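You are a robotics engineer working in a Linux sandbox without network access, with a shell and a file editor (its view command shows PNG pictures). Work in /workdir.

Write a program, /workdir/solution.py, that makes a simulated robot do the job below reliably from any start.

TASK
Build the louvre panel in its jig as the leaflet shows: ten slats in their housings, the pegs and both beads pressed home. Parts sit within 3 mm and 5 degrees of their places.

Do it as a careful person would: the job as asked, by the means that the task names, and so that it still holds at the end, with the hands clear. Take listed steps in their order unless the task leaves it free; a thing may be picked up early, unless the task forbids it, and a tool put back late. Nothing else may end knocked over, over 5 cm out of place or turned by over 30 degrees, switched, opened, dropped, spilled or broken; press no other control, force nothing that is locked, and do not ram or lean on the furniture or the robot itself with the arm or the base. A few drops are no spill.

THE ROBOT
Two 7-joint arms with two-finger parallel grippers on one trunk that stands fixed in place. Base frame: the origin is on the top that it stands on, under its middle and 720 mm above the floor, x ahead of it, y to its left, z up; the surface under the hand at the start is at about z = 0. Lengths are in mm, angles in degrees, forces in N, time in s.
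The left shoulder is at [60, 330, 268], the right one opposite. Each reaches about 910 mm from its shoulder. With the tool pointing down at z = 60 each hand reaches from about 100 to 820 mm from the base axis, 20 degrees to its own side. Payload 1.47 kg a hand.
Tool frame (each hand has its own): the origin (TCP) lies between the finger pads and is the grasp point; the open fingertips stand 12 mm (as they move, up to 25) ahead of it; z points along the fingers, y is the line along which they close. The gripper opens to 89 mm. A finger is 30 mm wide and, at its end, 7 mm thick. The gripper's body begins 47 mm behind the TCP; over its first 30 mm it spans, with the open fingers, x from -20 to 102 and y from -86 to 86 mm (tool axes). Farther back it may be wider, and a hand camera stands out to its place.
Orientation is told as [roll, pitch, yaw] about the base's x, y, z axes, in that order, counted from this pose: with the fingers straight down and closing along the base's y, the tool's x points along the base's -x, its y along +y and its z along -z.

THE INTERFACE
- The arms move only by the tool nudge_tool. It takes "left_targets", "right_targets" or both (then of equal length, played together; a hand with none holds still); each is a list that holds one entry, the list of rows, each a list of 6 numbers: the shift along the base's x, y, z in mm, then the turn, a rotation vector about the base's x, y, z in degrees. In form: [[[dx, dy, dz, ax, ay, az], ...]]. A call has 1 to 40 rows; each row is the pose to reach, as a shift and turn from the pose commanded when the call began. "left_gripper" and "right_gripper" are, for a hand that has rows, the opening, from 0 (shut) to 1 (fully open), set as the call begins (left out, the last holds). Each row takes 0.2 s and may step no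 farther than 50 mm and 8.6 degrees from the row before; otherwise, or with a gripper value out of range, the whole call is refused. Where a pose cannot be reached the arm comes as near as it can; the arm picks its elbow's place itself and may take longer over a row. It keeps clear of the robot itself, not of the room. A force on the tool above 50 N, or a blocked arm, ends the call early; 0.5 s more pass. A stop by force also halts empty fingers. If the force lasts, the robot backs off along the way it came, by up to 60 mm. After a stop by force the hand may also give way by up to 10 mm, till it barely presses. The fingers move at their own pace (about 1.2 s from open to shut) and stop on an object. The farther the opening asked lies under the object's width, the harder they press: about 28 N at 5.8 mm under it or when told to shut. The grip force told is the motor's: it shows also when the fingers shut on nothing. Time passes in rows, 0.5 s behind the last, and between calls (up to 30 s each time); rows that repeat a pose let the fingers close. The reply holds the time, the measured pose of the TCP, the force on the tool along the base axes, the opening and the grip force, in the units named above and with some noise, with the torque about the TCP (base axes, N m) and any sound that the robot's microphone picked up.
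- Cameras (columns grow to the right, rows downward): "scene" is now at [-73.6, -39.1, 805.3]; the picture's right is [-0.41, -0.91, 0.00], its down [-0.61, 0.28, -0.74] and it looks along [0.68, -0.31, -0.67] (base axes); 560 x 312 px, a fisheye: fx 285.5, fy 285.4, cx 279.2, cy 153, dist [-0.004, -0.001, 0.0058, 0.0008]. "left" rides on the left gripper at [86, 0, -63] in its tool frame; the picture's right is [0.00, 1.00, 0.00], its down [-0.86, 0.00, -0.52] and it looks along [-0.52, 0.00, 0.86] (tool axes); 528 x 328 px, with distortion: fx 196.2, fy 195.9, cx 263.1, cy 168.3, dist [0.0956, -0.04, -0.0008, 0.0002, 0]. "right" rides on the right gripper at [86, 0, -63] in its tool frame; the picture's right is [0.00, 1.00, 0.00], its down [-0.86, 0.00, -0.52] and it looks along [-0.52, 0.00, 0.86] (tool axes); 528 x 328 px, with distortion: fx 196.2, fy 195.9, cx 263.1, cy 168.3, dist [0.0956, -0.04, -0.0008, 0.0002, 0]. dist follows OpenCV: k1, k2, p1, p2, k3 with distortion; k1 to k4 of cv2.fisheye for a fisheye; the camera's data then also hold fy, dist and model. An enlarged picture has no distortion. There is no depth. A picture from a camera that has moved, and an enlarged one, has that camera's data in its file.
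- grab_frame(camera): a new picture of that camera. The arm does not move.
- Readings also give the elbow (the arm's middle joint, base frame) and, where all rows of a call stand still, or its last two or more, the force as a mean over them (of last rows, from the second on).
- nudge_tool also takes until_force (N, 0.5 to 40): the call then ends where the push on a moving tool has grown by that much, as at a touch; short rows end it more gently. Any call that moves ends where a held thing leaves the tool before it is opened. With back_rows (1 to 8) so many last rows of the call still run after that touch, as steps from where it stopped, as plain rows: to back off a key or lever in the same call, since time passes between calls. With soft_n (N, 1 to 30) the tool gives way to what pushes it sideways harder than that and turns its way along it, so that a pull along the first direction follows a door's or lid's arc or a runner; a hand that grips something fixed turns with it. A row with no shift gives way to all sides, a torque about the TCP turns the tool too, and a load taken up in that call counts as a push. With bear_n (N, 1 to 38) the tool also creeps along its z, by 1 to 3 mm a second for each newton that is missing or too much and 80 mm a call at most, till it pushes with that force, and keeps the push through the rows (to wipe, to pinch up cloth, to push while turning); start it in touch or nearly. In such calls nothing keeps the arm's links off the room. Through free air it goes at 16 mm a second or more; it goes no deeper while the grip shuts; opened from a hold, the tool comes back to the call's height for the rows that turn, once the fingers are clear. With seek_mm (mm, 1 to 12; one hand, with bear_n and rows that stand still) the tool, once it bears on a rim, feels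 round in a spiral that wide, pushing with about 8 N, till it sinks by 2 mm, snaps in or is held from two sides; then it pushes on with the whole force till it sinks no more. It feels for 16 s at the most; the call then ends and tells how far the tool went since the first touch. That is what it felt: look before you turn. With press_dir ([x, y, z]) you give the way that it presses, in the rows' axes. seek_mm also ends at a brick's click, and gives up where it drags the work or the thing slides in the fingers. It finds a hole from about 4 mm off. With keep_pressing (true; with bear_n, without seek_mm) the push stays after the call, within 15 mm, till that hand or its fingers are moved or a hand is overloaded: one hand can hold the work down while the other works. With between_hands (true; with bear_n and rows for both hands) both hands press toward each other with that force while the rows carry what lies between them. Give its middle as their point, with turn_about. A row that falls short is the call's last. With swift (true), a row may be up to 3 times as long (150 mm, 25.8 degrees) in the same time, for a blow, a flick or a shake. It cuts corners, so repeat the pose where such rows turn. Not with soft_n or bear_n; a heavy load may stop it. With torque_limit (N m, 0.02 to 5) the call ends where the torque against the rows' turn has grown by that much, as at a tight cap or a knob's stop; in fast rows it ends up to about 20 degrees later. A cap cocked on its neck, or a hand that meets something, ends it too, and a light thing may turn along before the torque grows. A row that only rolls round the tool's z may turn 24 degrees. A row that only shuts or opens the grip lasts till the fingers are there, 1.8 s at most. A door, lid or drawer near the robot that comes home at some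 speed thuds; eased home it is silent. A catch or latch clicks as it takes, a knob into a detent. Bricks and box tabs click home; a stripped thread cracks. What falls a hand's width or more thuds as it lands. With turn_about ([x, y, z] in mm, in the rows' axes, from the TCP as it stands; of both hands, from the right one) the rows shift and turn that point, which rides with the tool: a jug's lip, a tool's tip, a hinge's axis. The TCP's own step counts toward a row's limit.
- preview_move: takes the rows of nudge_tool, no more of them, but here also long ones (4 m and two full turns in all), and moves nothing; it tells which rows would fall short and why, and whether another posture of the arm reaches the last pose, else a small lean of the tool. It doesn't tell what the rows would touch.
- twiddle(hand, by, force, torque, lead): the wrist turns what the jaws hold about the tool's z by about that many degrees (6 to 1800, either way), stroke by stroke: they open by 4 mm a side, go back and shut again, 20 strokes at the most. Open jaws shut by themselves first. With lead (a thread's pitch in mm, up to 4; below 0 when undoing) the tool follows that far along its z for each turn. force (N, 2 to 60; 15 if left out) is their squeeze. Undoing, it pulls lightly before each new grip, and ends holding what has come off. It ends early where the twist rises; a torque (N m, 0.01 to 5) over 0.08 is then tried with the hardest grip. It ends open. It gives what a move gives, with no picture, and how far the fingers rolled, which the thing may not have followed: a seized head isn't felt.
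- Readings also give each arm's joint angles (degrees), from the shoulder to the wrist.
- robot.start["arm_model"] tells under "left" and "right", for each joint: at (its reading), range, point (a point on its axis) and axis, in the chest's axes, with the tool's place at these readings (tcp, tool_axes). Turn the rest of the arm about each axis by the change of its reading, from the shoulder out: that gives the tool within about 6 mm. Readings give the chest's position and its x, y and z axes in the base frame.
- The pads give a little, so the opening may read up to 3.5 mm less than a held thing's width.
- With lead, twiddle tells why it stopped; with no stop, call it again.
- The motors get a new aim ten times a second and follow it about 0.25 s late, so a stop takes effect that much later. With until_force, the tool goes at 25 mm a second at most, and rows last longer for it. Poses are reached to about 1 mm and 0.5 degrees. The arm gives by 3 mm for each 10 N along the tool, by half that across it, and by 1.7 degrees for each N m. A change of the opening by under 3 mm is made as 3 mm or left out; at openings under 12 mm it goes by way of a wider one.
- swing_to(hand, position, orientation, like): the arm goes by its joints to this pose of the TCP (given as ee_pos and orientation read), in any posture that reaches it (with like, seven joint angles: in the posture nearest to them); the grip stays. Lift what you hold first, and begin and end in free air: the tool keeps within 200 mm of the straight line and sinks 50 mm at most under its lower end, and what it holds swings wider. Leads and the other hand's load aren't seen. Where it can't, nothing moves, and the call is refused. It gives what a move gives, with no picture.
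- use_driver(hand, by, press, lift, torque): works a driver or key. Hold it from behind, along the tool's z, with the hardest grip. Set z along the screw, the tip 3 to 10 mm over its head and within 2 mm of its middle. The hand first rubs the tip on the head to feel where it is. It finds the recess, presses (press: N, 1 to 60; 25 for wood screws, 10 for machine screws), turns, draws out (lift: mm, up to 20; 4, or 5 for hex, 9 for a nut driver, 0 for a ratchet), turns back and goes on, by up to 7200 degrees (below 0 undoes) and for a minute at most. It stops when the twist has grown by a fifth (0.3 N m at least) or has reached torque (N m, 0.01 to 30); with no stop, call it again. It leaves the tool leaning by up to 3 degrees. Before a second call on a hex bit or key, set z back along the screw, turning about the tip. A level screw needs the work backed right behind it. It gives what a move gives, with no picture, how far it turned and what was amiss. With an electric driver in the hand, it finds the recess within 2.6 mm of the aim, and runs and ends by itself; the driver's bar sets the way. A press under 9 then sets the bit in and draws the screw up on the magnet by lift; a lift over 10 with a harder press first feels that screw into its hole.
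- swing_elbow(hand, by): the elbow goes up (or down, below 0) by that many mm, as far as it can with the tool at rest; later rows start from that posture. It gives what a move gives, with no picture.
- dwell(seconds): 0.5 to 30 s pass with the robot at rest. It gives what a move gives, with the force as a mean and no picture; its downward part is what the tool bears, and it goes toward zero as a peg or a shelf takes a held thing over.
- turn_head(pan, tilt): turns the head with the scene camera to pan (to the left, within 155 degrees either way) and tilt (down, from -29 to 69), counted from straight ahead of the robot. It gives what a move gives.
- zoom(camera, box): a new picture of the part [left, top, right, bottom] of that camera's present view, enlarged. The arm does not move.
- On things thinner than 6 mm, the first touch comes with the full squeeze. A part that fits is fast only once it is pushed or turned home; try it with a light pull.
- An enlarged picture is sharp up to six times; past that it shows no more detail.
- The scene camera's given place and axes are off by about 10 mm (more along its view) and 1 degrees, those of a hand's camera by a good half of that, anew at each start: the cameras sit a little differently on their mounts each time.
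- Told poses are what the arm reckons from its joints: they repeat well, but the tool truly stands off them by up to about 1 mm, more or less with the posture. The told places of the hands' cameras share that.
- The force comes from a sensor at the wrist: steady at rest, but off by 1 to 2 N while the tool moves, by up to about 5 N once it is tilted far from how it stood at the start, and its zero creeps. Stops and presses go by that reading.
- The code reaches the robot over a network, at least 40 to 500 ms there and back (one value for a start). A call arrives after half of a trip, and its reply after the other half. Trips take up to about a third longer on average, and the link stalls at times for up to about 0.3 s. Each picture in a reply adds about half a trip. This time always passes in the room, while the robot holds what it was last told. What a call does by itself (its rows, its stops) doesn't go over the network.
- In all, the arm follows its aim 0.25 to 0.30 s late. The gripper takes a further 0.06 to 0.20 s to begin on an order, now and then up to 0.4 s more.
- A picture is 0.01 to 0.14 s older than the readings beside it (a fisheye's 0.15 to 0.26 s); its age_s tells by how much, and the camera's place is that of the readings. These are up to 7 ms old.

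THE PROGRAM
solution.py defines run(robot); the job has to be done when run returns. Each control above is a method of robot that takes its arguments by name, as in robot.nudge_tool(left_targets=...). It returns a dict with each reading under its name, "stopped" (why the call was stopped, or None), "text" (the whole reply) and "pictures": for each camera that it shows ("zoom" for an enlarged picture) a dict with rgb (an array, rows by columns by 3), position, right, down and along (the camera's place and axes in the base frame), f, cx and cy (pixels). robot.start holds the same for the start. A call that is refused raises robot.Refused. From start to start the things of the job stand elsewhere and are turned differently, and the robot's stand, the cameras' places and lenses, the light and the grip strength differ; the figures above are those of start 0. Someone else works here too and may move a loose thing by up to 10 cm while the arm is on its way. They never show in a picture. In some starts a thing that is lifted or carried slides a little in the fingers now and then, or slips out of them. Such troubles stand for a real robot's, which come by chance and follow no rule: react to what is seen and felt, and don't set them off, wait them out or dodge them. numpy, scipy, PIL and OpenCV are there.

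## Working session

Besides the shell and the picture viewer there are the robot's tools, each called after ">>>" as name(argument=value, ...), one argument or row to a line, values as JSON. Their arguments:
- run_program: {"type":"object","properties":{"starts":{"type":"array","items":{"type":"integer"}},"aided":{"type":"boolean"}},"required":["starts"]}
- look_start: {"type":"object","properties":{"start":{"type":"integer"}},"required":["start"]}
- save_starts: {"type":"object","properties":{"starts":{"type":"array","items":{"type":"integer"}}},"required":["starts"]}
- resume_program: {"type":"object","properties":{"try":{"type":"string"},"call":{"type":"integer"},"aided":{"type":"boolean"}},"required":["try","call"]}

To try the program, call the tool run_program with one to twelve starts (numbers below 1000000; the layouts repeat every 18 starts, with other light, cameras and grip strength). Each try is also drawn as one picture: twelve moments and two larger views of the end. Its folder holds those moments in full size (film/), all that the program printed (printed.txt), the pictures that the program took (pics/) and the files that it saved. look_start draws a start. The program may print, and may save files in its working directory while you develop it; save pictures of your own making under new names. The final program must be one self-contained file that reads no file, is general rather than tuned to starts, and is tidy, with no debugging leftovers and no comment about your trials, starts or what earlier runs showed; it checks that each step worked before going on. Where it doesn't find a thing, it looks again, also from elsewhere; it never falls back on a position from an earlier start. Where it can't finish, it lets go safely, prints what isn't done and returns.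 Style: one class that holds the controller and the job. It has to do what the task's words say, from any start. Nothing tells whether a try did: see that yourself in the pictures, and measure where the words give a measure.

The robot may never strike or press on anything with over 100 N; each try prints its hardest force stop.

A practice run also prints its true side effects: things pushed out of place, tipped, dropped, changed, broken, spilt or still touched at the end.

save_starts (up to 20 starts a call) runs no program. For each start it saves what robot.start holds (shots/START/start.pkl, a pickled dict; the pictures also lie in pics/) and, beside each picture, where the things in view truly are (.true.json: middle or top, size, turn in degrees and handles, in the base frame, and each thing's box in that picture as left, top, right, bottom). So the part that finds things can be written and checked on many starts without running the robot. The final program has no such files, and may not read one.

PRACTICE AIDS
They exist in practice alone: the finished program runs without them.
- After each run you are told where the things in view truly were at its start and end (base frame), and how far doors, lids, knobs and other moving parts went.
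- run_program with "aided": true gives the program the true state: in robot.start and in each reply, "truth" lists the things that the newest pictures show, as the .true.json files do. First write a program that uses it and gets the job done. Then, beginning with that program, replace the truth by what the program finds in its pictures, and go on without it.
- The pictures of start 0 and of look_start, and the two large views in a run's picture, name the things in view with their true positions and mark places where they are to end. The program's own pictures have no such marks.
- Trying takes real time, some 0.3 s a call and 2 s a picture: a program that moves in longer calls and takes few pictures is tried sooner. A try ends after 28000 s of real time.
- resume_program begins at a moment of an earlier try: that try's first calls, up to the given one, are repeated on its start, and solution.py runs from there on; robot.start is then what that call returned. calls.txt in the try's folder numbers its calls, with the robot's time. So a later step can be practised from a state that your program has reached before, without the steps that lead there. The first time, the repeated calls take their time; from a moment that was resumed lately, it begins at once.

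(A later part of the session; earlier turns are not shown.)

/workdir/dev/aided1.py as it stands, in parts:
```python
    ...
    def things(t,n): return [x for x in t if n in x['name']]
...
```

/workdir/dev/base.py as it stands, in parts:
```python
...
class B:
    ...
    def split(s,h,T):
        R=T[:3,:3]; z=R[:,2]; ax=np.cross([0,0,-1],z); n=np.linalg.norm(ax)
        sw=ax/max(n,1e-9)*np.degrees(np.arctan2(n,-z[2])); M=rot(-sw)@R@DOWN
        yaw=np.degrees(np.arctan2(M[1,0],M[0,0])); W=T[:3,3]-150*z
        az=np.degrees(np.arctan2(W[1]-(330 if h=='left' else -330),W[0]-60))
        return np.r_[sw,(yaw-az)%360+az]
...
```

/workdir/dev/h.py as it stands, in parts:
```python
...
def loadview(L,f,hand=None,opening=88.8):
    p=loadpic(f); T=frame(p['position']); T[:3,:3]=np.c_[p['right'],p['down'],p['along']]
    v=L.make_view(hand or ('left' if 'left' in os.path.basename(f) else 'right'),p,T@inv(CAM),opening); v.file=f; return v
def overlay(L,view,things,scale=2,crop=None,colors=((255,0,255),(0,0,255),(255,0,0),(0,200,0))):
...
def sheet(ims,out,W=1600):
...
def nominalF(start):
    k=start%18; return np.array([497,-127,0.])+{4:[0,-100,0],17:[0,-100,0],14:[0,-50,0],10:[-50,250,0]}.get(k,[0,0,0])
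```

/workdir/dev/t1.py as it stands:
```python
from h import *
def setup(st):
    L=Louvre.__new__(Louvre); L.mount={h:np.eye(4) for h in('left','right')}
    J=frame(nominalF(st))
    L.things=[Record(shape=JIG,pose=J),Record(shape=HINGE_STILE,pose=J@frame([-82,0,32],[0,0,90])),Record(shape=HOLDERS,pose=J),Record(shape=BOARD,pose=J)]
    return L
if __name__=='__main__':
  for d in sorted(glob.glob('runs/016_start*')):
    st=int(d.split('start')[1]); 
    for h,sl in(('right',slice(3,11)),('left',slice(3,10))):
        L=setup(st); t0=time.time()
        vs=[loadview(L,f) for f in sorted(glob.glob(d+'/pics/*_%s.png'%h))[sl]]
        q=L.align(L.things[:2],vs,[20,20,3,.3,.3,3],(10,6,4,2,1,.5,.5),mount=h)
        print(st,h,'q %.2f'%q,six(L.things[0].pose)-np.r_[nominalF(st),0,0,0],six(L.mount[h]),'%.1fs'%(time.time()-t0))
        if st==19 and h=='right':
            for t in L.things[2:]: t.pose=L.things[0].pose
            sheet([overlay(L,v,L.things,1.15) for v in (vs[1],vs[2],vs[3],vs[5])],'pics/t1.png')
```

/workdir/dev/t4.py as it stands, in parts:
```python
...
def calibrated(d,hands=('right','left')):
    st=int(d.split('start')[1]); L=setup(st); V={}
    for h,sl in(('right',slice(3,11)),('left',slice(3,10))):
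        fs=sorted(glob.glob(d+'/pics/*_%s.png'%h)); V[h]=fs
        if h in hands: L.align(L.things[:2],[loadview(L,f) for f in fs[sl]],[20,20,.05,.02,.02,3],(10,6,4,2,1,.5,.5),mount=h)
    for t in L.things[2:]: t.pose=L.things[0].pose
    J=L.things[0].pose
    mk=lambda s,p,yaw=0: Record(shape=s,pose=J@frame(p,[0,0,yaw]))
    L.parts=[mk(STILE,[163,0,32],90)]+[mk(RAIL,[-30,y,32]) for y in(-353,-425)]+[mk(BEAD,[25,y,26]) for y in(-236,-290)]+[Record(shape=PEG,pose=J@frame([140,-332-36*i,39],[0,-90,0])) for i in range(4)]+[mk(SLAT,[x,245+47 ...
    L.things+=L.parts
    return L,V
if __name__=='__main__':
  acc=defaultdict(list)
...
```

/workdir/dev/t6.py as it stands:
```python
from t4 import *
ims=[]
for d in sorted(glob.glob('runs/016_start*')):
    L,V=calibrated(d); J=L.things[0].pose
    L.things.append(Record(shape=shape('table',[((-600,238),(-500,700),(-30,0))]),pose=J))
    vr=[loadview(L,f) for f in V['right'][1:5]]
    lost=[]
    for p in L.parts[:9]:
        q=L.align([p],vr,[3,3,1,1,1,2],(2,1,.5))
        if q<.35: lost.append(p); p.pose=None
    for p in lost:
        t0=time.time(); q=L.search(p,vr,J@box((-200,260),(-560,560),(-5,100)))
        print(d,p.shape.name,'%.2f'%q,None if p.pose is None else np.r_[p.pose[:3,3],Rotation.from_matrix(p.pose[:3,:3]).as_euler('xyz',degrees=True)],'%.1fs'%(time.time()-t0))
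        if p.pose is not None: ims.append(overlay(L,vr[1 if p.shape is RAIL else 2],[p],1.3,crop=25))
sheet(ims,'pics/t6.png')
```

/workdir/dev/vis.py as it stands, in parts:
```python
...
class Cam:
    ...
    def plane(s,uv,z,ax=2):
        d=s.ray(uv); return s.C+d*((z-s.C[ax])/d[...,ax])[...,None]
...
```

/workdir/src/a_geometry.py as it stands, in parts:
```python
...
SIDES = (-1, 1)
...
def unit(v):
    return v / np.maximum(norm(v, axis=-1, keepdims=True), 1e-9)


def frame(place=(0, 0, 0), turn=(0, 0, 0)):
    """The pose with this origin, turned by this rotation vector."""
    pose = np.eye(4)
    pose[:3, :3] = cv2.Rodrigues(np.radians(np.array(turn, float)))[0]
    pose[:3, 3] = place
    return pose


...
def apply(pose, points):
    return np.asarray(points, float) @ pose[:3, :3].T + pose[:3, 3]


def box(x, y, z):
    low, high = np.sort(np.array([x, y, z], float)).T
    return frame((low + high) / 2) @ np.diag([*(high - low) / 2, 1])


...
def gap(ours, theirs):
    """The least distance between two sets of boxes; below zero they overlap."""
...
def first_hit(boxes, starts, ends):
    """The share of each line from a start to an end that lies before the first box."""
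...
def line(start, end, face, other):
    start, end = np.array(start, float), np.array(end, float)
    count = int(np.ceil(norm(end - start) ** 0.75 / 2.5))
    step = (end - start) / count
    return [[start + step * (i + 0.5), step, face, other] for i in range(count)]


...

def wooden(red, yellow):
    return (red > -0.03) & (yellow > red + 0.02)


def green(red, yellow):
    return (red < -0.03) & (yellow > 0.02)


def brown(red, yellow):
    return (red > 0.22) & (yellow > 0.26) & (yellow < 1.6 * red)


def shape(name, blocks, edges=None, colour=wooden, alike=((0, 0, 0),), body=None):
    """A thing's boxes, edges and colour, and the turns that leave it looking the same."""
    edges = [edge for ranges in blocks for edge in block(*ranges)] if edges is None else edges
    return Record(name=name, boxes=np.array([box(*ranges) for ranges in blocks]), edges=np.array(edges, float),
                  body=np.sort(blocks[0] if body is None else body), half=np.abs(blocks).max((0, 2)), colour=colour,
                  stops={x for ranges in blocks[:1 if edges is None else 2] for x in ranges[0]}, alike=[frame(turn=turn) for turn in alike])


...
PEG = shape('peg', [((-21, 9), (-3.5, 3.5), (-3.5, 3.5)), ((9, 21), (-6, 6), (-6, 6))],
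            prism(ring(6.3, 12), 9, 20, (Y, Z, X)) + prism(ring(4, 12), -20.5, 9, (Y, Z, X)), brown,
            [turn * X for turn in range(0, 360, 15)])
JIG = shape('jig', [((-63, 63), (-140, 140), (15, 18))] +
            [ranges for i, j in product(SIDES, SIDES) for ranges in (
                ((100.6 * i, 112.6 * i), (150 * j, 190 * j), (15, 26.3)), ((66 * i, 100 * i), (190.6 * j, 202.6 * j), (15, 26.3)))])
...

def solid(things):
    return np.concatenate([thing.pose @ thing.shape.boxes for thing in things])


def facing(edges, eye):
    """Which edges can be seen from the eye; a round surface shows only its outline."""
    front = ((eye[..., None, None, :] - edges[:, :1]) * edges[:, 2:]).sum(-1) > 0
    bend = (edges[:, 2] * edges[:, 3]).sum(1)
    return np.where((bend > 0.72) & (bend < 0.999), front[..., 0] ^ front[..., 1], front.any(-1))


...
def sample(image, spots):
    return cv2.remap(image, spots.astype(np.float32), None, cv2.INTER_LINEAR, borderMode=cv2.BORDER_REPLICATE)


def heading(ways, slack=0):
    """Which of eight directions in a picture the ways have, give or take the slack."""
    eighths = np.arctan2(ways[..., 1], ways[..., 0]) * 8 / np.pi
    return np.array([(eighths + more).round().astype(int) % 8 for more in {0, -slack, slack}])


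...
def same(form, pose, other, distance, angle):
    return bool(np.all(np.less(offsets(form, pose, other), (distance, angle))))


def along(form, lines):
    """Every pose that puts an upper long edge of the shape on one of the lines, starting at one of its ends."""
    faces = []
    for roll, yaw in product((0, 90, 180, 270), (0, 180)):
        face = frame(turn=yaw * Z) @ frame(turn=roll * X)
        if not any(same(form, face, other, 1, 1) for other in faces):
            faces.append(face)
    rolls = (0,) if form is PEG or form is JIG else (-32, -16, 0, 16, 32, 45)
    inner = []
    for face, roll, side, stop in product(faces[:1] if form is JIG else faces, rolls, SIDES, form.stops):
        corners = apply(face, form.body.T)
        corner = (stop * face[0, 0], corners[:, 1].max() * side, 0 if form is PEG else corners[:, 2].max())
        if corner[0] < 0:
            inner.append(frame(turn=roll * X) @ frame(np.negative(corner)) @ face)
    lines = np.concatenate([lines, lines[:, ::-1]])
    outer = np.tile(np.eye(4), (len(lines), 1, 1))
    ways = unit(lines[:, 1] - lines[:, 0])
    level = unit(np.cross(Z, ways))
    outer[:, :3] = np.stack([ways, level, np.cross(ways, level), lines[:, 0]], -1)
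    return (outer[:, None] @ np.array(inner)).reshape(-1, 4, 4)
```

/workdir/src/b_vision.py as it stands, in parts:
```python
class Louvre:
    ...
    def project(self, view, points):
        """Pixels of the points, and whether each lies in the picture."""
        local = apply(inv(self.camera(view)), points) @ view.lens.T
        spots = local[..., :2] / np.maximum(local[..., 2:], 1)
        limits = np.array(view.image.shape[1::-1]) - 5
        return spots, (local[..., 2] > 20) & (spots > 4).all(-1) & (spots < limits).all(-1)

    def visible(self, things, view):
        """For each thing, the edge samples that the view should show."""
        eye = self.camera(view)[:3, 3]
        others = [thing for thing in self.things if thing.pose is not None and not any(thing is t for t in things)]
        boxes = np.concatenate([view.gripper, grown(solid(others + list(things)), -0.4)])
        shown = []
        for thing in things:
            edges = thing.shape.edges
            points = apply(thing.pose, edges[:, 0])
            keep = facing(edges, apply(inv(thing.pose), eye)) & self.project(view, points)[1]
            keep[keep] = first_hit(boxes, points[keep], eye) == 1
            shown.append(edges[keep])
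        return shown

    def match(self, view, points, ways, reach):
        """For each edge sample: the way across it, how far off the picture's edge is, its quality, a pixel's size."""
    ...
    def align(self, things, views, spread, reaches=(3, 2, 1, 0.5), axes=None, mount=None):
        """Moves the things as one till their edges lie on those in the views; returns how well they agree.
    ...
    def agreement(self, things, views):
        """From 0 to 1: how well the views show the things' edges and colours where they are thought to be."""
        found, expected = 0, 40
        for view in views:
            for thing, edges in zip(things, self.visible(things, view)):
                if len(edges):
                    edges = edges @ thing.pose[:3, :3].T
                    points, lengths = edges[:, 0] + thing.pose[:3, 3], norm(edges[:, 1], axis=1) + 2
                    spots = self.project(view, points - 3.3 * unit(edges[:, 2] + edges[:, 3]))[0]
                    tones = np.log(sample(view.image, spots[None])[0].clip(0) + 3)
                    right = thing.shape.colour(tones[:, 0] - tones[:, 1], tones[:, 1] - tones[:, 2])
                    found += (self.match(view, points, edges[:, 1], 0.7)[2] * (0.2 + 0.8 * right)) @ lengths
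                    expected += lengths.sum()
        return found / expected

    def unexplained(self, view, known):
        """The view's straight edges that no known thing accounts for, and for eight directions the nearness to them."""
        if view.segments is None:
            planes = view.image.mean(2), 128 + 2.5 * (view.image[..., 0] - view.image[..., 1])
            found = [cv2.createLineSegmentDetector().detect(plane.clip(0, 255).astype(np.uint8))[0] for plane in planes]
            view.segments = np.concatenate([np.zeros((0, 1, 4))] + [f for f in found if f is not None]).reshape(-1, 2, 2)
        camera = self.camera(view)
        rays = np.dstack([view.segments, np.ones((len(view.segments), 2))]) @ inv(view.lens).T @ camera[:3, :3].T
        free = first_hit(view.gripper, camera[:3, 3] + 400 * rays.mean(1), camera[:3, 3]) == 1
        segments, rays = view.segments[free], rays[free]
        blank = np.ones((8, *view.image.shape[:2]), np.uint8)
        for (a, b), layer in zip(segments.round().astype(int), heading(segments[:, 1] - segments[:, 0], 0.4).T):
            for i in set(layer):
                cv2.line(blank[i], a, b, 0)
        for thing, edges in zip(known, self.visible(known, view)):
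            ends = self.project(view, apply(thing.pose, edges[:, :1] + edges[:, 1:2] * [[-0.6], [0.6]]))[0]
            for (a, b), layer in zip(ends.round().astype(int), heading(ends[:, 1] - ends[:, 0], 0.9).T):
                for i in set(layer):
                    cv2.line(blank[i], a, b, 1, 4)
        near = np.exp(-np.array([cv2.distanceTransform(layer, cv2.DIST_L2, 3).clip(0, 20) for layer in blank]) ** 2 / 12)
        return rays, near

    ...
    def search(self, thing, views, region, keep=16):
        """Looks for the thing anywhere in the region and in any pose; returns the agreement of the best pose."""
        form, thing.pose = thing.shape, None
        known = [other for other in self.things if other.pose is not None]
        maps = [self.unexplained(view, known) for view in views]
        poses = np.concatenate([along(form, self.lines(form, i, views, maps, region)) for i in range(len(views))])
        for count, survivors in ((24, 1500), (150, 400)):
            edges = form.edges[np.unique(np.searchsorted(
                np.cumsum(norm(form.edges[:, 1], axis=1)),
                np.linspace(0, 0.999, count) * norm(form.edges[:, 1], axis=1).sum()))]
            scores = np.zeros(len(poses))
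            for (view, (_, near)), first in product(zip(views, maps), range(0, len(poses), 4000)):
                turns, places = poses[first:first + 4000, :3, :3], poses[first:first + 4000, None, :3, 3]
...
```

View /workdir/pics/m3.png

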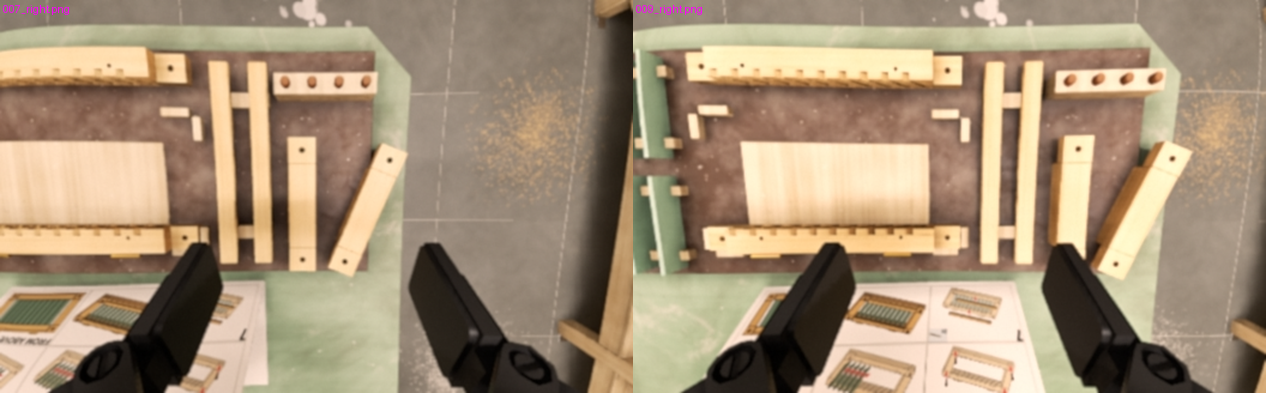

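```bash
cd /workdir; python3 - <<'EOF'
s=open('src/b_vision.py').read()
s=s.replace("""                    tones = np.log(sample(view.image, spots[None])[0].clip(0) + 3)
                    right = thing.shape.colour(tones[:, 0] - tones[:, 1], tones[:, 1] - tones[:, 2])
""","""                    right = thing.shape.colour(*self.tints(view, spots[None]))[0]
""")
s=s.replace("""    def visible(self, things, view):""","""    def tints(self, view, spots):
        \"\"\"How much redder than green, and greener than blue, the picture is at these spots.\"\"\"
        tones = np.log(sample(view.image, spots).clip(0) + 3)
        return np.moveaxis(tones[..., :2] - tones[..., 1:] - self.cast[view.hand], -1, 0)

    def visible(self, things, view):""")
s=s.replace("def unexplained(self, view, known):","def unexplained(self, view, known, colour):").replace("\"\"\"The view's straight edges that no known thing accounts for,","\"\"\"The straight edges of this colour that no known thing accounts for,")
s=s.replace("""        segments, rays = view.segments[free], rays[free]
""","""        starts, ways = view.segments[:, :1], np.diff(view.segments, axis=1)
        beside = [starts + ways * [[0.2], [0.5], [0.8]] + 2.5 * side * unit(ways)[..., ::-1] * [1, -1] for side in SIDES]
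        free &= np.any([colour(*self.tints(view, spots)).sum(1) > 1 for spots in beside], 0)
        segments, rays = view.segments[free], rays[free]
""")
s=s.replace("self.unexplained(view, known) for","self.unexplained(view, known, form.colour) for")
s+='''
    def balance(self, views):
        """Takes the cameras' colour cast from the bare board beside the packer."""
        points = apply(self.jig.pose, [(x, y, 15) for x in (72, 90) for y in range(-130, 131, 20)])
        tints = []
        for view in views:
            spots, inside = self.project(view, points)
            tints.append(self.tints(view, spots[None])[:, 0, inside])
        self.cast[views[0].hand] += np.clip(np.median(np.hstack(tints), axis=1) - (0.19, 0.15), -0.1, 0.1)
'''
open('src/b_vision.py','w').write(s)
s=open('src/a_geometry.py').read()
s=s.replace("return (red > -0.03) & (yellow > red + 0.02)","return (red > -0.035) & (yellow > red + 0.02)").replace("(red < -0.03) & (yellow > 0.02)","(red < -0.06) & (yellow > 0.02)").replace("(red > 0.22) & (yellow > 0.26)","(red > 0.24) & (yellow > 0.26)")
open('src/a_geometry.py','w').write(s)
s=open('dev/t1.py').read()
s=s.replace("    return L\nif","    L.cast={h:np.zeros(2) for h in L.mount}; L.jig=L.things[0]\n    return L\nif")
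open('dev/t1.py','w').write(s)
s=open('dev/t4.py').read()
s=s.replace("        if h in hands: L.align(L.things[:2],[loadview(L,f) for f in fs[sl]],[20,20,.05,.02,.02,3],(10,6,4,2,1,.5,.5),mount=h)","        if h in hands: vs=[loadview(L,f) for f in fs[sl]]; L.align(L.things[:2],vs,[20,20,.05,.02,.02,3],(10,6,4,2,1,.5,.5),mount=h); L.balance(vs)")
open('dev/t4.py','w').write(s)
EOF
python3 dev/t6.py
```

```text
runs/016_start0 closing stile 0.76 [719.57 -91.93  18.49  89.04  -0.06  87.12] 4.2s
runs/016_start0 rail 0.78 [ 454.67 -499.19   31.42    0.12   -0.02  179.06] 2.8s
runs/016_start10 rail 0.78 [ 458.02 -361.38   22.83  -27.45   -0.04  175.64] 2.9s
runs/016_start11 rail 0.72 [ 453.81 -615.23   23.1    25.05    0.08    5.13] 2.8s
runs/016_start16 rail 0.76 [ 418.18 -634.57   19.22   87.53   -0.14   -8.33] 2.8s
runs/016_start17 rail 0.54 [ 723.56 -322.26   57.33  -32.88  -28.31  106.95] 2.8s
runs/016_start19 rail 0.75 [ 442.29 -577.47   31.34   -0.16    0.09   18.51] 2.8s
runs/016_start24 rail 0.78 [ 388.37 -554.41   30.92   -0.33   -0.02  173.12] 3.0s
runs/016_start25 rail 0.68 [ 395.22 -560.62   31.9    -0.88    0.09 -175.51] 2.8s
runs/016_start30 closing stile 0.76 [ 680.07 -103.03   31.95    0.79    0.11  -81.45] 4.1s
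runs/016_start5 rail 0.77 [ 488.84 -603.61   26.67  -18.58    4.87 -166.24] 2.8s
```

```bash
cd /workdir; cat > dev/t7.py <<'EOF'
from t4 import *
d='runs/016_start17'
L,V=calibrated(d); J=L.things[0].pose; print(L.cast)
L.things.append(Record(shape=shape('table',[((-600,238),(-500,700),(-30,0))]),pose=J))
vr=[loadview(L,f) for f in V['right'][1:5]]
lost=[]
for p in L.parts[:9]:
    q=L.align([p],vr,[3,3,1,1,1,2],(2,1,.5)); print(p.shape.name,round(q,2),end=' ')
    if q<.35: lost.append(p); p.pose=None
p=lost[0]
al=L.align
def a2(th,*a,**k):
    P=th[0].pose; q=al(th,*a,**k); print(six(P),six(th[0].pose),'%.2f'%q,gap(solid(th),solid([t for t in L.things if t is not th[0]]))); return q
L.align=a2
L.search(p,vr,J@box((-200,260),(-560,560),(-5,100)))
sheet([overlay(L,v,[p],1.1) for v in vr],'pics/t7.png')
EOF
python3 dev/t7.py
```

```text
{'left': array([-0.02, -0.01]), 'right': array([0.09, 0.03])}
closing stile 0.53 rail 0.77 rail 0.09 bead 0.63 bead 0.66 peg 0.55 peg 0.57 peg 0.52 peg 0.46 [ 744.25 -383.56   13.84  117.51  -63.26  -70.38] [ 743.89 -381.23   13.52  119.26  -62.95  -71.01] 0.43 -3.490070127165666
[ 734.13 -351.28   32.18  117.51  -63.26  -70.38] [ 731.14 -351.43   37.08  120.02  -62.2   -71.38] 0.44 -3.488153071887382
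[ 724.48 -320.5    49.67  117.51  -63.26  -70.38] [ 724.12 -323.21   49.99  119.15  -63.1   -70.92] 0.49 -3.4838940917097148
[ 753.89 -414.35   -3.66  117.51  -63.26  -70.38] [ 752.32 -412.52   -1.93  121.64  -60.51  -72.25] 0.33 -3.500259809350382
[ 766.35 -376.77  -26.59  119.73  -58.51  -72.69] [ 765.49 -376.09  -30.39  118.14  -63.04  -72.52] 0.33 -4.272584422764908
[ 755.74 -347.47   -7.2   119.73  -58.51  -72.69] [ 757.5  -350.87  -11.33  117.8   -64.75  -69.98] 0.32 -3.391020353490717
[ 735.63 -352.88   35.81    4.28  -47.07   94.17] [ 735.47 -351.9    35.42    5.18  -49.33   93.68] 0.51 -3.444865838875785
[ 764.05 -368.67  -22.98  120.77  -55.9   -73.77] [ 762.86 -368.56  -21.76  122.87  -58.27  -73.4 ] 0.35 -3.5672701347523343
[ 735.63 -352.88   35.81 -106.93 -125.38  -62.66] [ 734.8  -353.11   36.51 -107.35 -124.82  -64.04] 0.52 -3.5349626418059756
[ 723.59 -361.48   50.32  120.29  -56.97  -73.05] [ 723.88 -360.64   50.42  122.19  -59.65  -72.68] 0.46 -3.5176024365374587
[ 745.75 -385.16   17.47   45.15    4.11  -77.05] [ 744.8  -384.23   18.17   48.28    5.84  -76.21] 0.43 -3.5510042590837543
[ 752.94 -340.19   -2.66  120.77  -55.9   -73.77] [ 753.05 -340.44   -3.19  122.25  -59.45  -72.7 ] 0.37 -3.3890113263835815
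[ 734.59 -390.35   30.5   120.29  -56.97  -73.05] [ 732.46 -388.64   34.57  118.46  -64.05  -70.46] 0.42 -3.5832549038227057
[ 725.98 -322.09   53.31    4.28  -47.07   94.17] [ 723.56 -322.26   57.33    3.32  -47.66   93.45] 0.54 0.4802196378334571
[ 746.98 -391.19    9.22  116.45  -65.28  -69.36] [ 746.65 -393.7     8.37  116.48  -66.05  -69.41] 0.43 -3.54371664444011
[ 745.89 -420.02   10.12  120.29  -56.97  -73.05] [ 745.36 -412.34   10.74  124.27  -57.02  -73.95] 0.40 -3.536781036646289
```

```bash
cd /workdir; python3 - <<'EOF'
s=open('src/b_vision.py').read()
a=s.index("    def unexplained("); b=s.index("    def balance(")
s=s[:a]+'''    def clues(self, view, known, colour):
        """What a view shows of things that aren't known yet.

        That is its straight edges as pairs of rays, the nearness to them for eight directions, where it has the
        colour and where the fingers aren't in the way.
        """
        if view.segments is None:
            planes = view.image.mean(2), 128 + 2.5 * (view.image[..., 0] - view.image[..., 1])
            found = [cv2.createLineSegmentDetector().detect(plane.clip(0, 255).astype(np.uint8))[0] for plane in planes]
            view.segments = np.concatenate([np.zeros((0, 1, 4))] + [f for f in found if f is not None]).reshape(-1, 2, 2)
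        camera, size = self.camera(view), view.image.shape[:2]
        grid = np.moveaxis(np.indices(size)[::-1], 0, -1)
        coarse = self.rays(view, grid[3::6, 3::6])
        clear = first_hit(view.gripper, camera[:3, 3] + 400 * coarse.reshape(-1, 3), camera[:3, 3]) == 1
        clear = cv2.resize(clear.reshape(coarse.shape[:2]).astype(np.float32), size[::-1]) > 0.9
        tinted = (colour(*self.tints(view, grid)) & clear).astype(np.float32)
        starts, ways = view.segments[:, :1], np.diff(view.segments, axis=1)
        beside = [starts + ways * [[0.2], [0.5], [0.8]] + 2.5 * side * unit(ways)[..., ::-1] * [1, -1] for side in SIDES]
        segments = view.segments[np.any([sample(tinted, spots).sum(1) > 1.5 for spots in beside], 0)]
        blank = np.ones((8, *size), np.uint8)

        def draw(strokes, slack, value, width):
            for (a, b), layers in zip(strokes.round().astype(int), heading(strokes[:, 1] - strokes[:, 0], slack).T):
                for layer in set(layers):
                    cv2.line(blank[layer], a, b, value, width)

        draw(segments, 0.4, 0, 1)
        for thing, edges in zip(known, self.visible(known, view)):
            draw(self.project(view, apply(thing.pose, edges[:, :1] + edges[:, 1:2] * [[-0.6], [0.6]]))[0], 0.9, 1, 4)
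        near = np.exp(-np.array([cv2.distanceTransform(layer, cv2.DIST_L2, 3).clip(0, 20) for layer in blank]) ** 2 / 12)
        return Record(view=view, rays=self.rays(view, segments), near=near, clear=clear,
                      tinted=cv2.dilate(tinted, np.ones((3, 3))))

    def support(self, clue, points, ways):
        """For edge samples: how near they lie to a clue's edge of their direction, and whether they are in view."""
        spots, inside = self.project(clue.view, points)
        layer = heading(self.project(clue.view, points + unit(ways))[0] - spots)[0]
        column, row = np.moveaxis((spots * inside[..., None] + 0.5).astype(int), -1, 0)
        return clue.near[layer, row, column], inside & clue.clear[row, column]

    def lines(self, form, clue, clues, region):
        """Lines in space that could be long edges of the shape: one view's edges, lifted to where the others see them."""
        eye, rays = self.camera(clue.view)[:3, 3], clue.rays[(clue.rays[..., 2] < -0.2).all(1)]
        levels = np.array(list(product(np.arange(3, 90, 6), repeat=2)))
        ends = eye + rays[:, None] * ((levels - eye[2]) / rays[:, None, :, 2])[..., None]
        ways = ends[:, :, 1] - ends[:, :, 0]
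        lengths, rise = norm(ways, axis=2) / form.half[0] / 2, abs(unit(ways)[..., 2])
        able = (lengths > 0.25) & (lengths < 1.15) & (rise < 0.7) & (abs(apply(inv(region), ends)) < 1).all((2, 3))
        points = ends[able][:, :1] + ways[able][:, None] * np.linspace(0.1, 0.9, 5)[:, None]
        scores = np.where(able, 0.5 - 0.3 * rise, -9)
        for other in clues:
            value, inside = self.support(other, points, ways[able][:, None])
            scores[able] += 9 * (value.mean(1).clip(0, 0.6) - 0.6) if other is clue else ((value - 0.4) * inside).mean(1)
        best = np.arange(len(rays))[:, None], np.argsort(-scores, 1)[:, :3]
        worth = (scores[best].clip(-1, 1) * lengths[best]).ravel()
        return ends[best].reshape(-1, 2, 3)[np.argsort(-worth)[:min(60, (worth > 0).sum())]]

    def rank(self, form, poses, clues, count):
        """The poses in the order of their support, judged by about that many edge samples."""
        run = np.cumsum(norm(form.edges[:, 1], axis=1))
        edges = form.edges[np.unique(np.searchsorted(run, np.linspace(0, run[-1], count)))]
        scores = np.zeros(len(poses))
        for clue, first in product(clues, range(0, len(poses), 4000)):
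            turns, places = poses[first:first + 4000, :3, :3], poses[first:first + 4000, None, :3, 3]
            points, ways, inner = (v @ turns.transpose(0, 2, 1) for v in (edges[:, 0], edges[:, 1], inward(edges)))
            value, inside = self.support(clue, points + places, ways)
            value = value + sample(clue.tinted, self.project(clue.view, inner + places)[0]) - 1.1
            eyes = ((self.camera(clue.view)[:3, 3] - places) @ turns)[:, 0]
            scores[first:first + 4000] += (value * inside * facing(edges, eyes)).sum(1)
        return poses[np.argsort(-scores)]

    def search(self, thing, views, region):
        """Looks for the thing anywhere in the region and in any pose; returns the agreement of the best pose."""
        form, thing.pose = thing.shape, None
        known = [other for other in self.things if other.pose is not None]
        clues = [self.clues(view, known, form.colour) for view in views]
        poses = along(form, np.concatenate([self.lines(form, clue, clues, region) for clue in clues]))
        poses = self.rank(form, self.rank(form, poses, clues, 24)[:2000], clues, 150)
        world, tried, results = solid(known), [], [(0, None)]
        for pose in poses[:600]:
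            crowd = [other for other in tried if norm(other[:3, 3] - pose[:3, 3]) < form.half[0] / 2]
            if len(tried) == 16 or len(crowd) == 6 or any(same(form, pose, other, 6, 12) for other in crowd):
                continue
            if gap(pose @ form.boxes, world) > -8:
                tried.append(pose)
                thing.pose = pose
                score = self.align([thing], views, [8] * 6, (3, 1.5, 0.7))
                if -3 < gap(solid([thing]), world) < 4:
                    results.append((score, thing.pose))
        score, thing.pose = max(results, key=lambda result: result[0])
        return score

'''+s[b:]
s=s.replace('''    def tints(self, view, spots):
        """How much redder than green, and greener than blue, the picture is at these spots."""
        tones = np.log(sample(view.image, spots).clip(0) + 3)
        return np.moveaxis(tones[..., :2] - tones[..., 1:] - self.cast[view.hand], -1, 0)
''','''    def rays(self, view, spots):
        return np.insert(spots, 2, 1, axis=-1) @ (self.camera(view)[:3, :3] @ inv(view.lens)).T

    def tints(self, view, spots):
        """How much redder than green, how much greener than blue and how bright the picture is at these spots."""
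        colours = sample(view.image, spots).clip(0)
        red, yellow = np.moveaxis(-np.diff(np.log(colours + 3)) - self.cast[view.hand], -1, 0)
        return np.array([red, yellow, colours[..., 1]])
''')
s=s.replace("tints.append(self.tints(view, spots[None])[:, 0, inside])","tints.append(self.tints(view, spots[None])[:2, 0, inside])")
s=s.replace("""                    edges = edges @ thing.pose[:3, :3].T
                    points, lengths = edges[:, 0] + thing.pose[:3, 3], norm(edges[:, 1], axis=1) + 2
                    spots = self.project(view, points - 3.3 * unit(edges[:, 2] + edges[:, 3]))[0]
                    right = thing.shape.colour(*self.tints(view, spots[None]))[0]
                    found += (self.match(view, points, edges[:, 1], 0.7)[2] * (0.2 + 0.8 * right)) @ lengths
""","""                    spots = self.project(view, apply(thing.pose, inward(edges)))[0]
                    right = thing.shape.colour(*self.tints(view, spots[None]))[0]
                    quality = self.match(view, apply(thing.pose, edges[:, 0]), edges[:, 1] @ thing.pose[:3, :3].T, 0.7)[2]
                    lengths = norm(edges[:, 1], axis=1) + 2
                    found += (quality * (0.2 + 0.8 * right)) @ lengths
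""")
open('src/b_vision.py','w').write(s)
s=open('src/a_geometry.py').read()
s=s.replace("def wooden(red, yellow):\n    return (red > -0.035) & (yellow > red + 0.02)","def wooden(red, yellow, level):\n    return (red > -0.035) & (yellow > np.maximum(red + 0.02, 0.11)) | (level > 240)")
s=s.replace("def green(red, yellow):","def green(red, yellow, level):").replace("def brown(red, yellow):","def brown(red, yellow, level):")
s=s.replace("""def solid(things):
    return np.concatenate([thing.pose @ thing.shape.boxes for thing in things])
""","""def solid(things):
    return np.concatenate([np.zeros((0, 4, 4))] + [t.pose @ t.shape.boxes for t in things if t.pose is not None])


def inward(edges):
    return edges[:, 0] - 3.3 * unit(edges[:, 2] + edges[:, 3])
""")
open('src/a_geometry.py','w').write(s)
EOF
python3 dev/t6.py
```

```text
runs/016_start0 closing stile 0.76 [719.57 -91.93  18.49  89.04  -0.06  87.12] 4.9s
runs/016_start0 rail 0.78 [ 454.67 -499.19   31.42    0.12   -0.02  179.06] 3.0s
runs/016_start10 rail 0.78 [ 458.02 -361.38   22.83  -27.44   -0.04  175.64] 3.4s
runs/016_start11 rail 0.72 [ 453.8  -615.25   23.06   25.1     0.07    5.14] 3.5s
runs/016_start16 rail 0.76 [ 418.25 -634.23   19.44   88.03   -0.31   -8.15] 3.2s
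runs/016_start17 rail 0.71 [ 458.43 -675.34   31.82    2.88    0.04  158.09] 3.4s
runs/016_start19 rail 0.74 [ 442.29 -577.36   31.45    0.02   -0.14 -161.51] 3.5s
runs/016_start24 rail 0.78 [ 388.37 -554.4    30.91    0.35    0.02   -6.87] 3.6s
runs/016_start25 rail 0.68 [ 395.25 -560.63   31.93   -0.81    0.09 -175.51] 3.0s
runs/016_start30 closing stile 0.76 [ 680.07 -103.04   31.94    0.79    0.11  -81.45] 4.4s
runs/016_start5 rail 0.77 [ 488.84 -603.61   26.67  -18.58    4.87 -166.24] 3.0s
```

```bash
cd /workdir; python3 - <<'EOF'
s=open('src/a_geometry.py').read()
s=s.replace("rolls = (0,) if form is PEG or form is JIG","rolls = (0,) if form is PEG").replace("faces[:1] if form is JIG else faces","faces")
s=s.replace("form.body.T)","form.body.T)").replace("blocks[:1 if edges is None else 2]","blocks[:2]")
open('src/a_geometry.py','w').write(s)
s=open('src/b_vision.py').read()
s=s.replace("if -3 < gap(solid([thing]), world) < 4:","if not known or -3 < gap(solid([thing]), world) < 4:")
open('src/b_vision.py','w').write(s)
EOF
cat > dev/t8.py <<'EOF'
from t4 import *
for d in sorted(glob.glob('runs/016_start*'))+sorted(glob.glob('runs/015_start*')):
    st=int(d.split('start')[1]); L=setup(st); jig,hs=L.things[:2]; L.things=[hs]
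    vs=[loadview(L,f) for f in sorted(glob.glob(d+'/pics/*_right.png'))[3:5]]
    t0=time.time(); q=L.search(hs,vs,box((250,750),(-700,700),(44,54)))
    jig.pose=hs.pose@inv(frame([-82,0,32],[0,0,90])); L.things=[jig,hs]
    q2=L.align(L.things,vs,[10,10,10,3,3,3],(4,2,1,.5))
    print(st,'%.2f %.2f %.2f'%(q,q2,L.agreement([jig],vs)),six(jig.pose)-np.r_[nominalF(st),0,0,0],'%.1fs'%(time.time()-t0))
EOF
python3 dev/t8.py; grep -h -A1 '!!LOST' runs/016_start{19,25,30}/log.txt | cut -c1-200;  grep -h '^!! ' runs/016_start{19,25,30}/log.txt | cut -c1-300
```

```text
0 0.64 0.31 0.16 [197.18  32.97 -58.39   1.73  87.97  -2.72] 1.6s
10 0.76 0.58 0.32 [ 232.44  -11.34   76.39 -177.72    0.21  -27.2 ] 1.5s
11 0.49 0.54 0.59 [-5.44  3.58  1.03  0.69 -0.03 -0.46] 1.6s
16 0.51 0.38 0.31 [  1.34   0.88  53.88 174.53   1.73   0.91] 1.6s
17 0.58 0.45 0.23 [267.42 156.96  94.09 168.37  -2.32  45.66] 1.7s
19 0.58 0.30 0.21 [112.86   1.08 -40.08 -32.37   2.55 176.58] 1.7s
24 0.70 0.52 0.18 [ 236.17    4.68   85.53 -174.3    -0.21  -39.46] 1.6s
25 0.57 0.62 0.67 [-1.02 -1.42 -1.81 -0.3   0.03  0.26] 1.6s
30 0.76 0.55 0.09 [263.72  39.07  -1.74   0.57  -1.17   8.78] 1.5s
5 0.58 0.38 0.26 [-160.88    7.24   69.2    -0.68 -177.4    -4.18] 1.6s
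1 0.54 0.36 0.25 [-157.32    6.81   65.79   -1.16 -178.72   -3.24] 1.6s
12 0.59 0.22 0.13 [ 82.62  35.96  39.39 -10.54 156.22   2.38] 1.5s
13 0.65 0.49 0.20 [237.87  -3.79  83.   174.27  -0.21  39.7 ] 1.6s
14 0.61 0.40 0.26 [ -11.85    1.01   44.43 -177.56    0.34   22.33] 1.6s
15 0.57 0.35 0.13 [ 81.16   4.67  20.58  -6.01 163.25   2.  ] 1.6s
2 0.58 0.33 0.08 [ 88.82   5.45   1.21  -0.34   0.76 179.96] 1.6s
3 0.51 0.42 0.26 [ 233.15   42.07   78.36 -175.09   -1.45  -38.44] 1.6s
4 0.59 0.38 0.22 [249.23   0.67  56.07 178.33  -0.67   8.38] 1.6s
6 0.61 0.65 0.69 [-0.01  2.81  3.88  0.94  0.36 -0.11] 1.6s
7 0.66 0.48 0.18 [ 241.71  -14.54   82.96 -170.66   -1.67  -39.5 ] 1.6s
8 0.56 0.32 0.12 [ 243.09   -4.09   70.94 -178.11   -1.26   -2.32] 1.6s
9 0.51 0.32 0.22 [-158.52    3.53   67.97    0.02 -177.9    -1.61] 1.6s
!!LOST slat stopped in row 4 (left hand): the held thing left the tool; the commanded pose is now the measured one
 l [436.5, 306.3, 237.1] [0.1, 0.1, -179.8] F [-0.3, 0.2, 0.2] T [-0.03, -0.03, 0.0] w 59.9 0.0 J [-28, -21, 28, 134, 11, 65, -6]  
--
!!LOST slat stopped in row 4 (left hand): the held thing left the tool; the commanded pose is now the measured one
 l [570.0, 143.3, 234.7] [15.1, -0.2, -179.9] F [1.1, -0.1, -0.6] T [-0.01, 0.16, -0.05] w 59.9 0.0 J [20, 11, -6, 104, 18, 62, 6]  
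--
!!LOST bead stopped in row 4 (right hand): the held thing left the tool; the commanded pose is now the measured one
 r [573.7, -128.1, 256.2] [0.1, -0.1, -90.0] F [0.1, -0.6, -0.8] T [0.07, -0.01, 0.02] w 60.3 1.2 J [7, 16, 17, 94, -5, 72, -65]  
--
!!LOST peg stopped in row 6 (right hand): the held thing left the tool; the commanded pose is now the measured one
 r [484.4, -381.7, 239.6] [0.2, 0.2, 180.0] F [-0.2, -0.6, 0.2] T [0.09, -0.02, 0.0] w 59.6 0.2 J [-1, -8, -6, 124, -1, 64, -6]  
--
!!LOST slat stopped in row 5 (left hand): the held thing left the tool; the commanded pose is now the measured one
 l [561.9, 107.9, 233.4] [18.4, 0.1, -179.9] F [0.2, 0.7, 0.2] T [-0.09, 0.0, 0.0] w 60.4 0.1 J [15, 11, 3, 106, 20, 59, 8]  
--
!!LOST stile stopped in row 1 (right hand): the held thing left the tool; the commanded pose is now the measured one
 r [679.8, -103.0, 217.9] [-0.1, -0.1, -81.5] F [0.1, 0.0, -0.4] T [-0.02, 0.02, 0.0] w 59.6 0.1 J [9, 43, 19, 59, -13, 80, -72]  
!! [('louvre slat', [607.0, 118.0, 33.0], 90.0, 0), ('louvre slat', [607.0, 165.0, 33.0], 90.0, 0), ('louvre slat', [607.0, 212.0, 33.0], 90.0, 0), ('louvre slat', [607.0, 259.0, 33.0], 90.0, 0), ('louvre slat', [607.0, 306.0, 33.0], 90.0, 0), ('louvre slat', [498.0, -2.0, 32.0], 90.0, 46), ('louvre
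!! [('louvre slat', [497.0, -142.0, 32.0], 90.0, 46), ('louvre slat', [497.0, -170.0, 32.0], 90.0, 46), ('louvre slat', [497.0, -198.0, 32.0], 90.0, 46), ('louvre slat', [497.0, -226.0, 32.0], 90.0, 46), ('louvre slat', [597.0, 233.0, 30.0], 119.0, 90), ('louvre slat', [498.0, -2.0, 32.0], 90.0, 46)
!! [('cover bead', [582.0, -126.0, 61.0], -89.0, 4)]
!! [('oak peg', [546.0, -460.0, 21.0], 12.0, 85), ('oak peg', [579.0, -297.0, 39.0], 90.0, 0)]
!! [('louvre slat', [497.0, -142.0, 32.0], 90.0, 46), ('louvre slat', [496.0, -170.0, 32.0], 90.0, 46), ('louvre slat', [497.0, -198.0, 32.0], 90.0, 46), ('louvre slat', [497.0, -226.0, 32.0], 90.0, 46), ('louvre slat', [591.0, 202.0, 30.0], -50.0, 90), ('louvre slat', [497.0, -2.0, 32.0], 90.0, 46)
!! [('closing stile', [716.0, -99.0, 24.0], -85.0, 21)]
```

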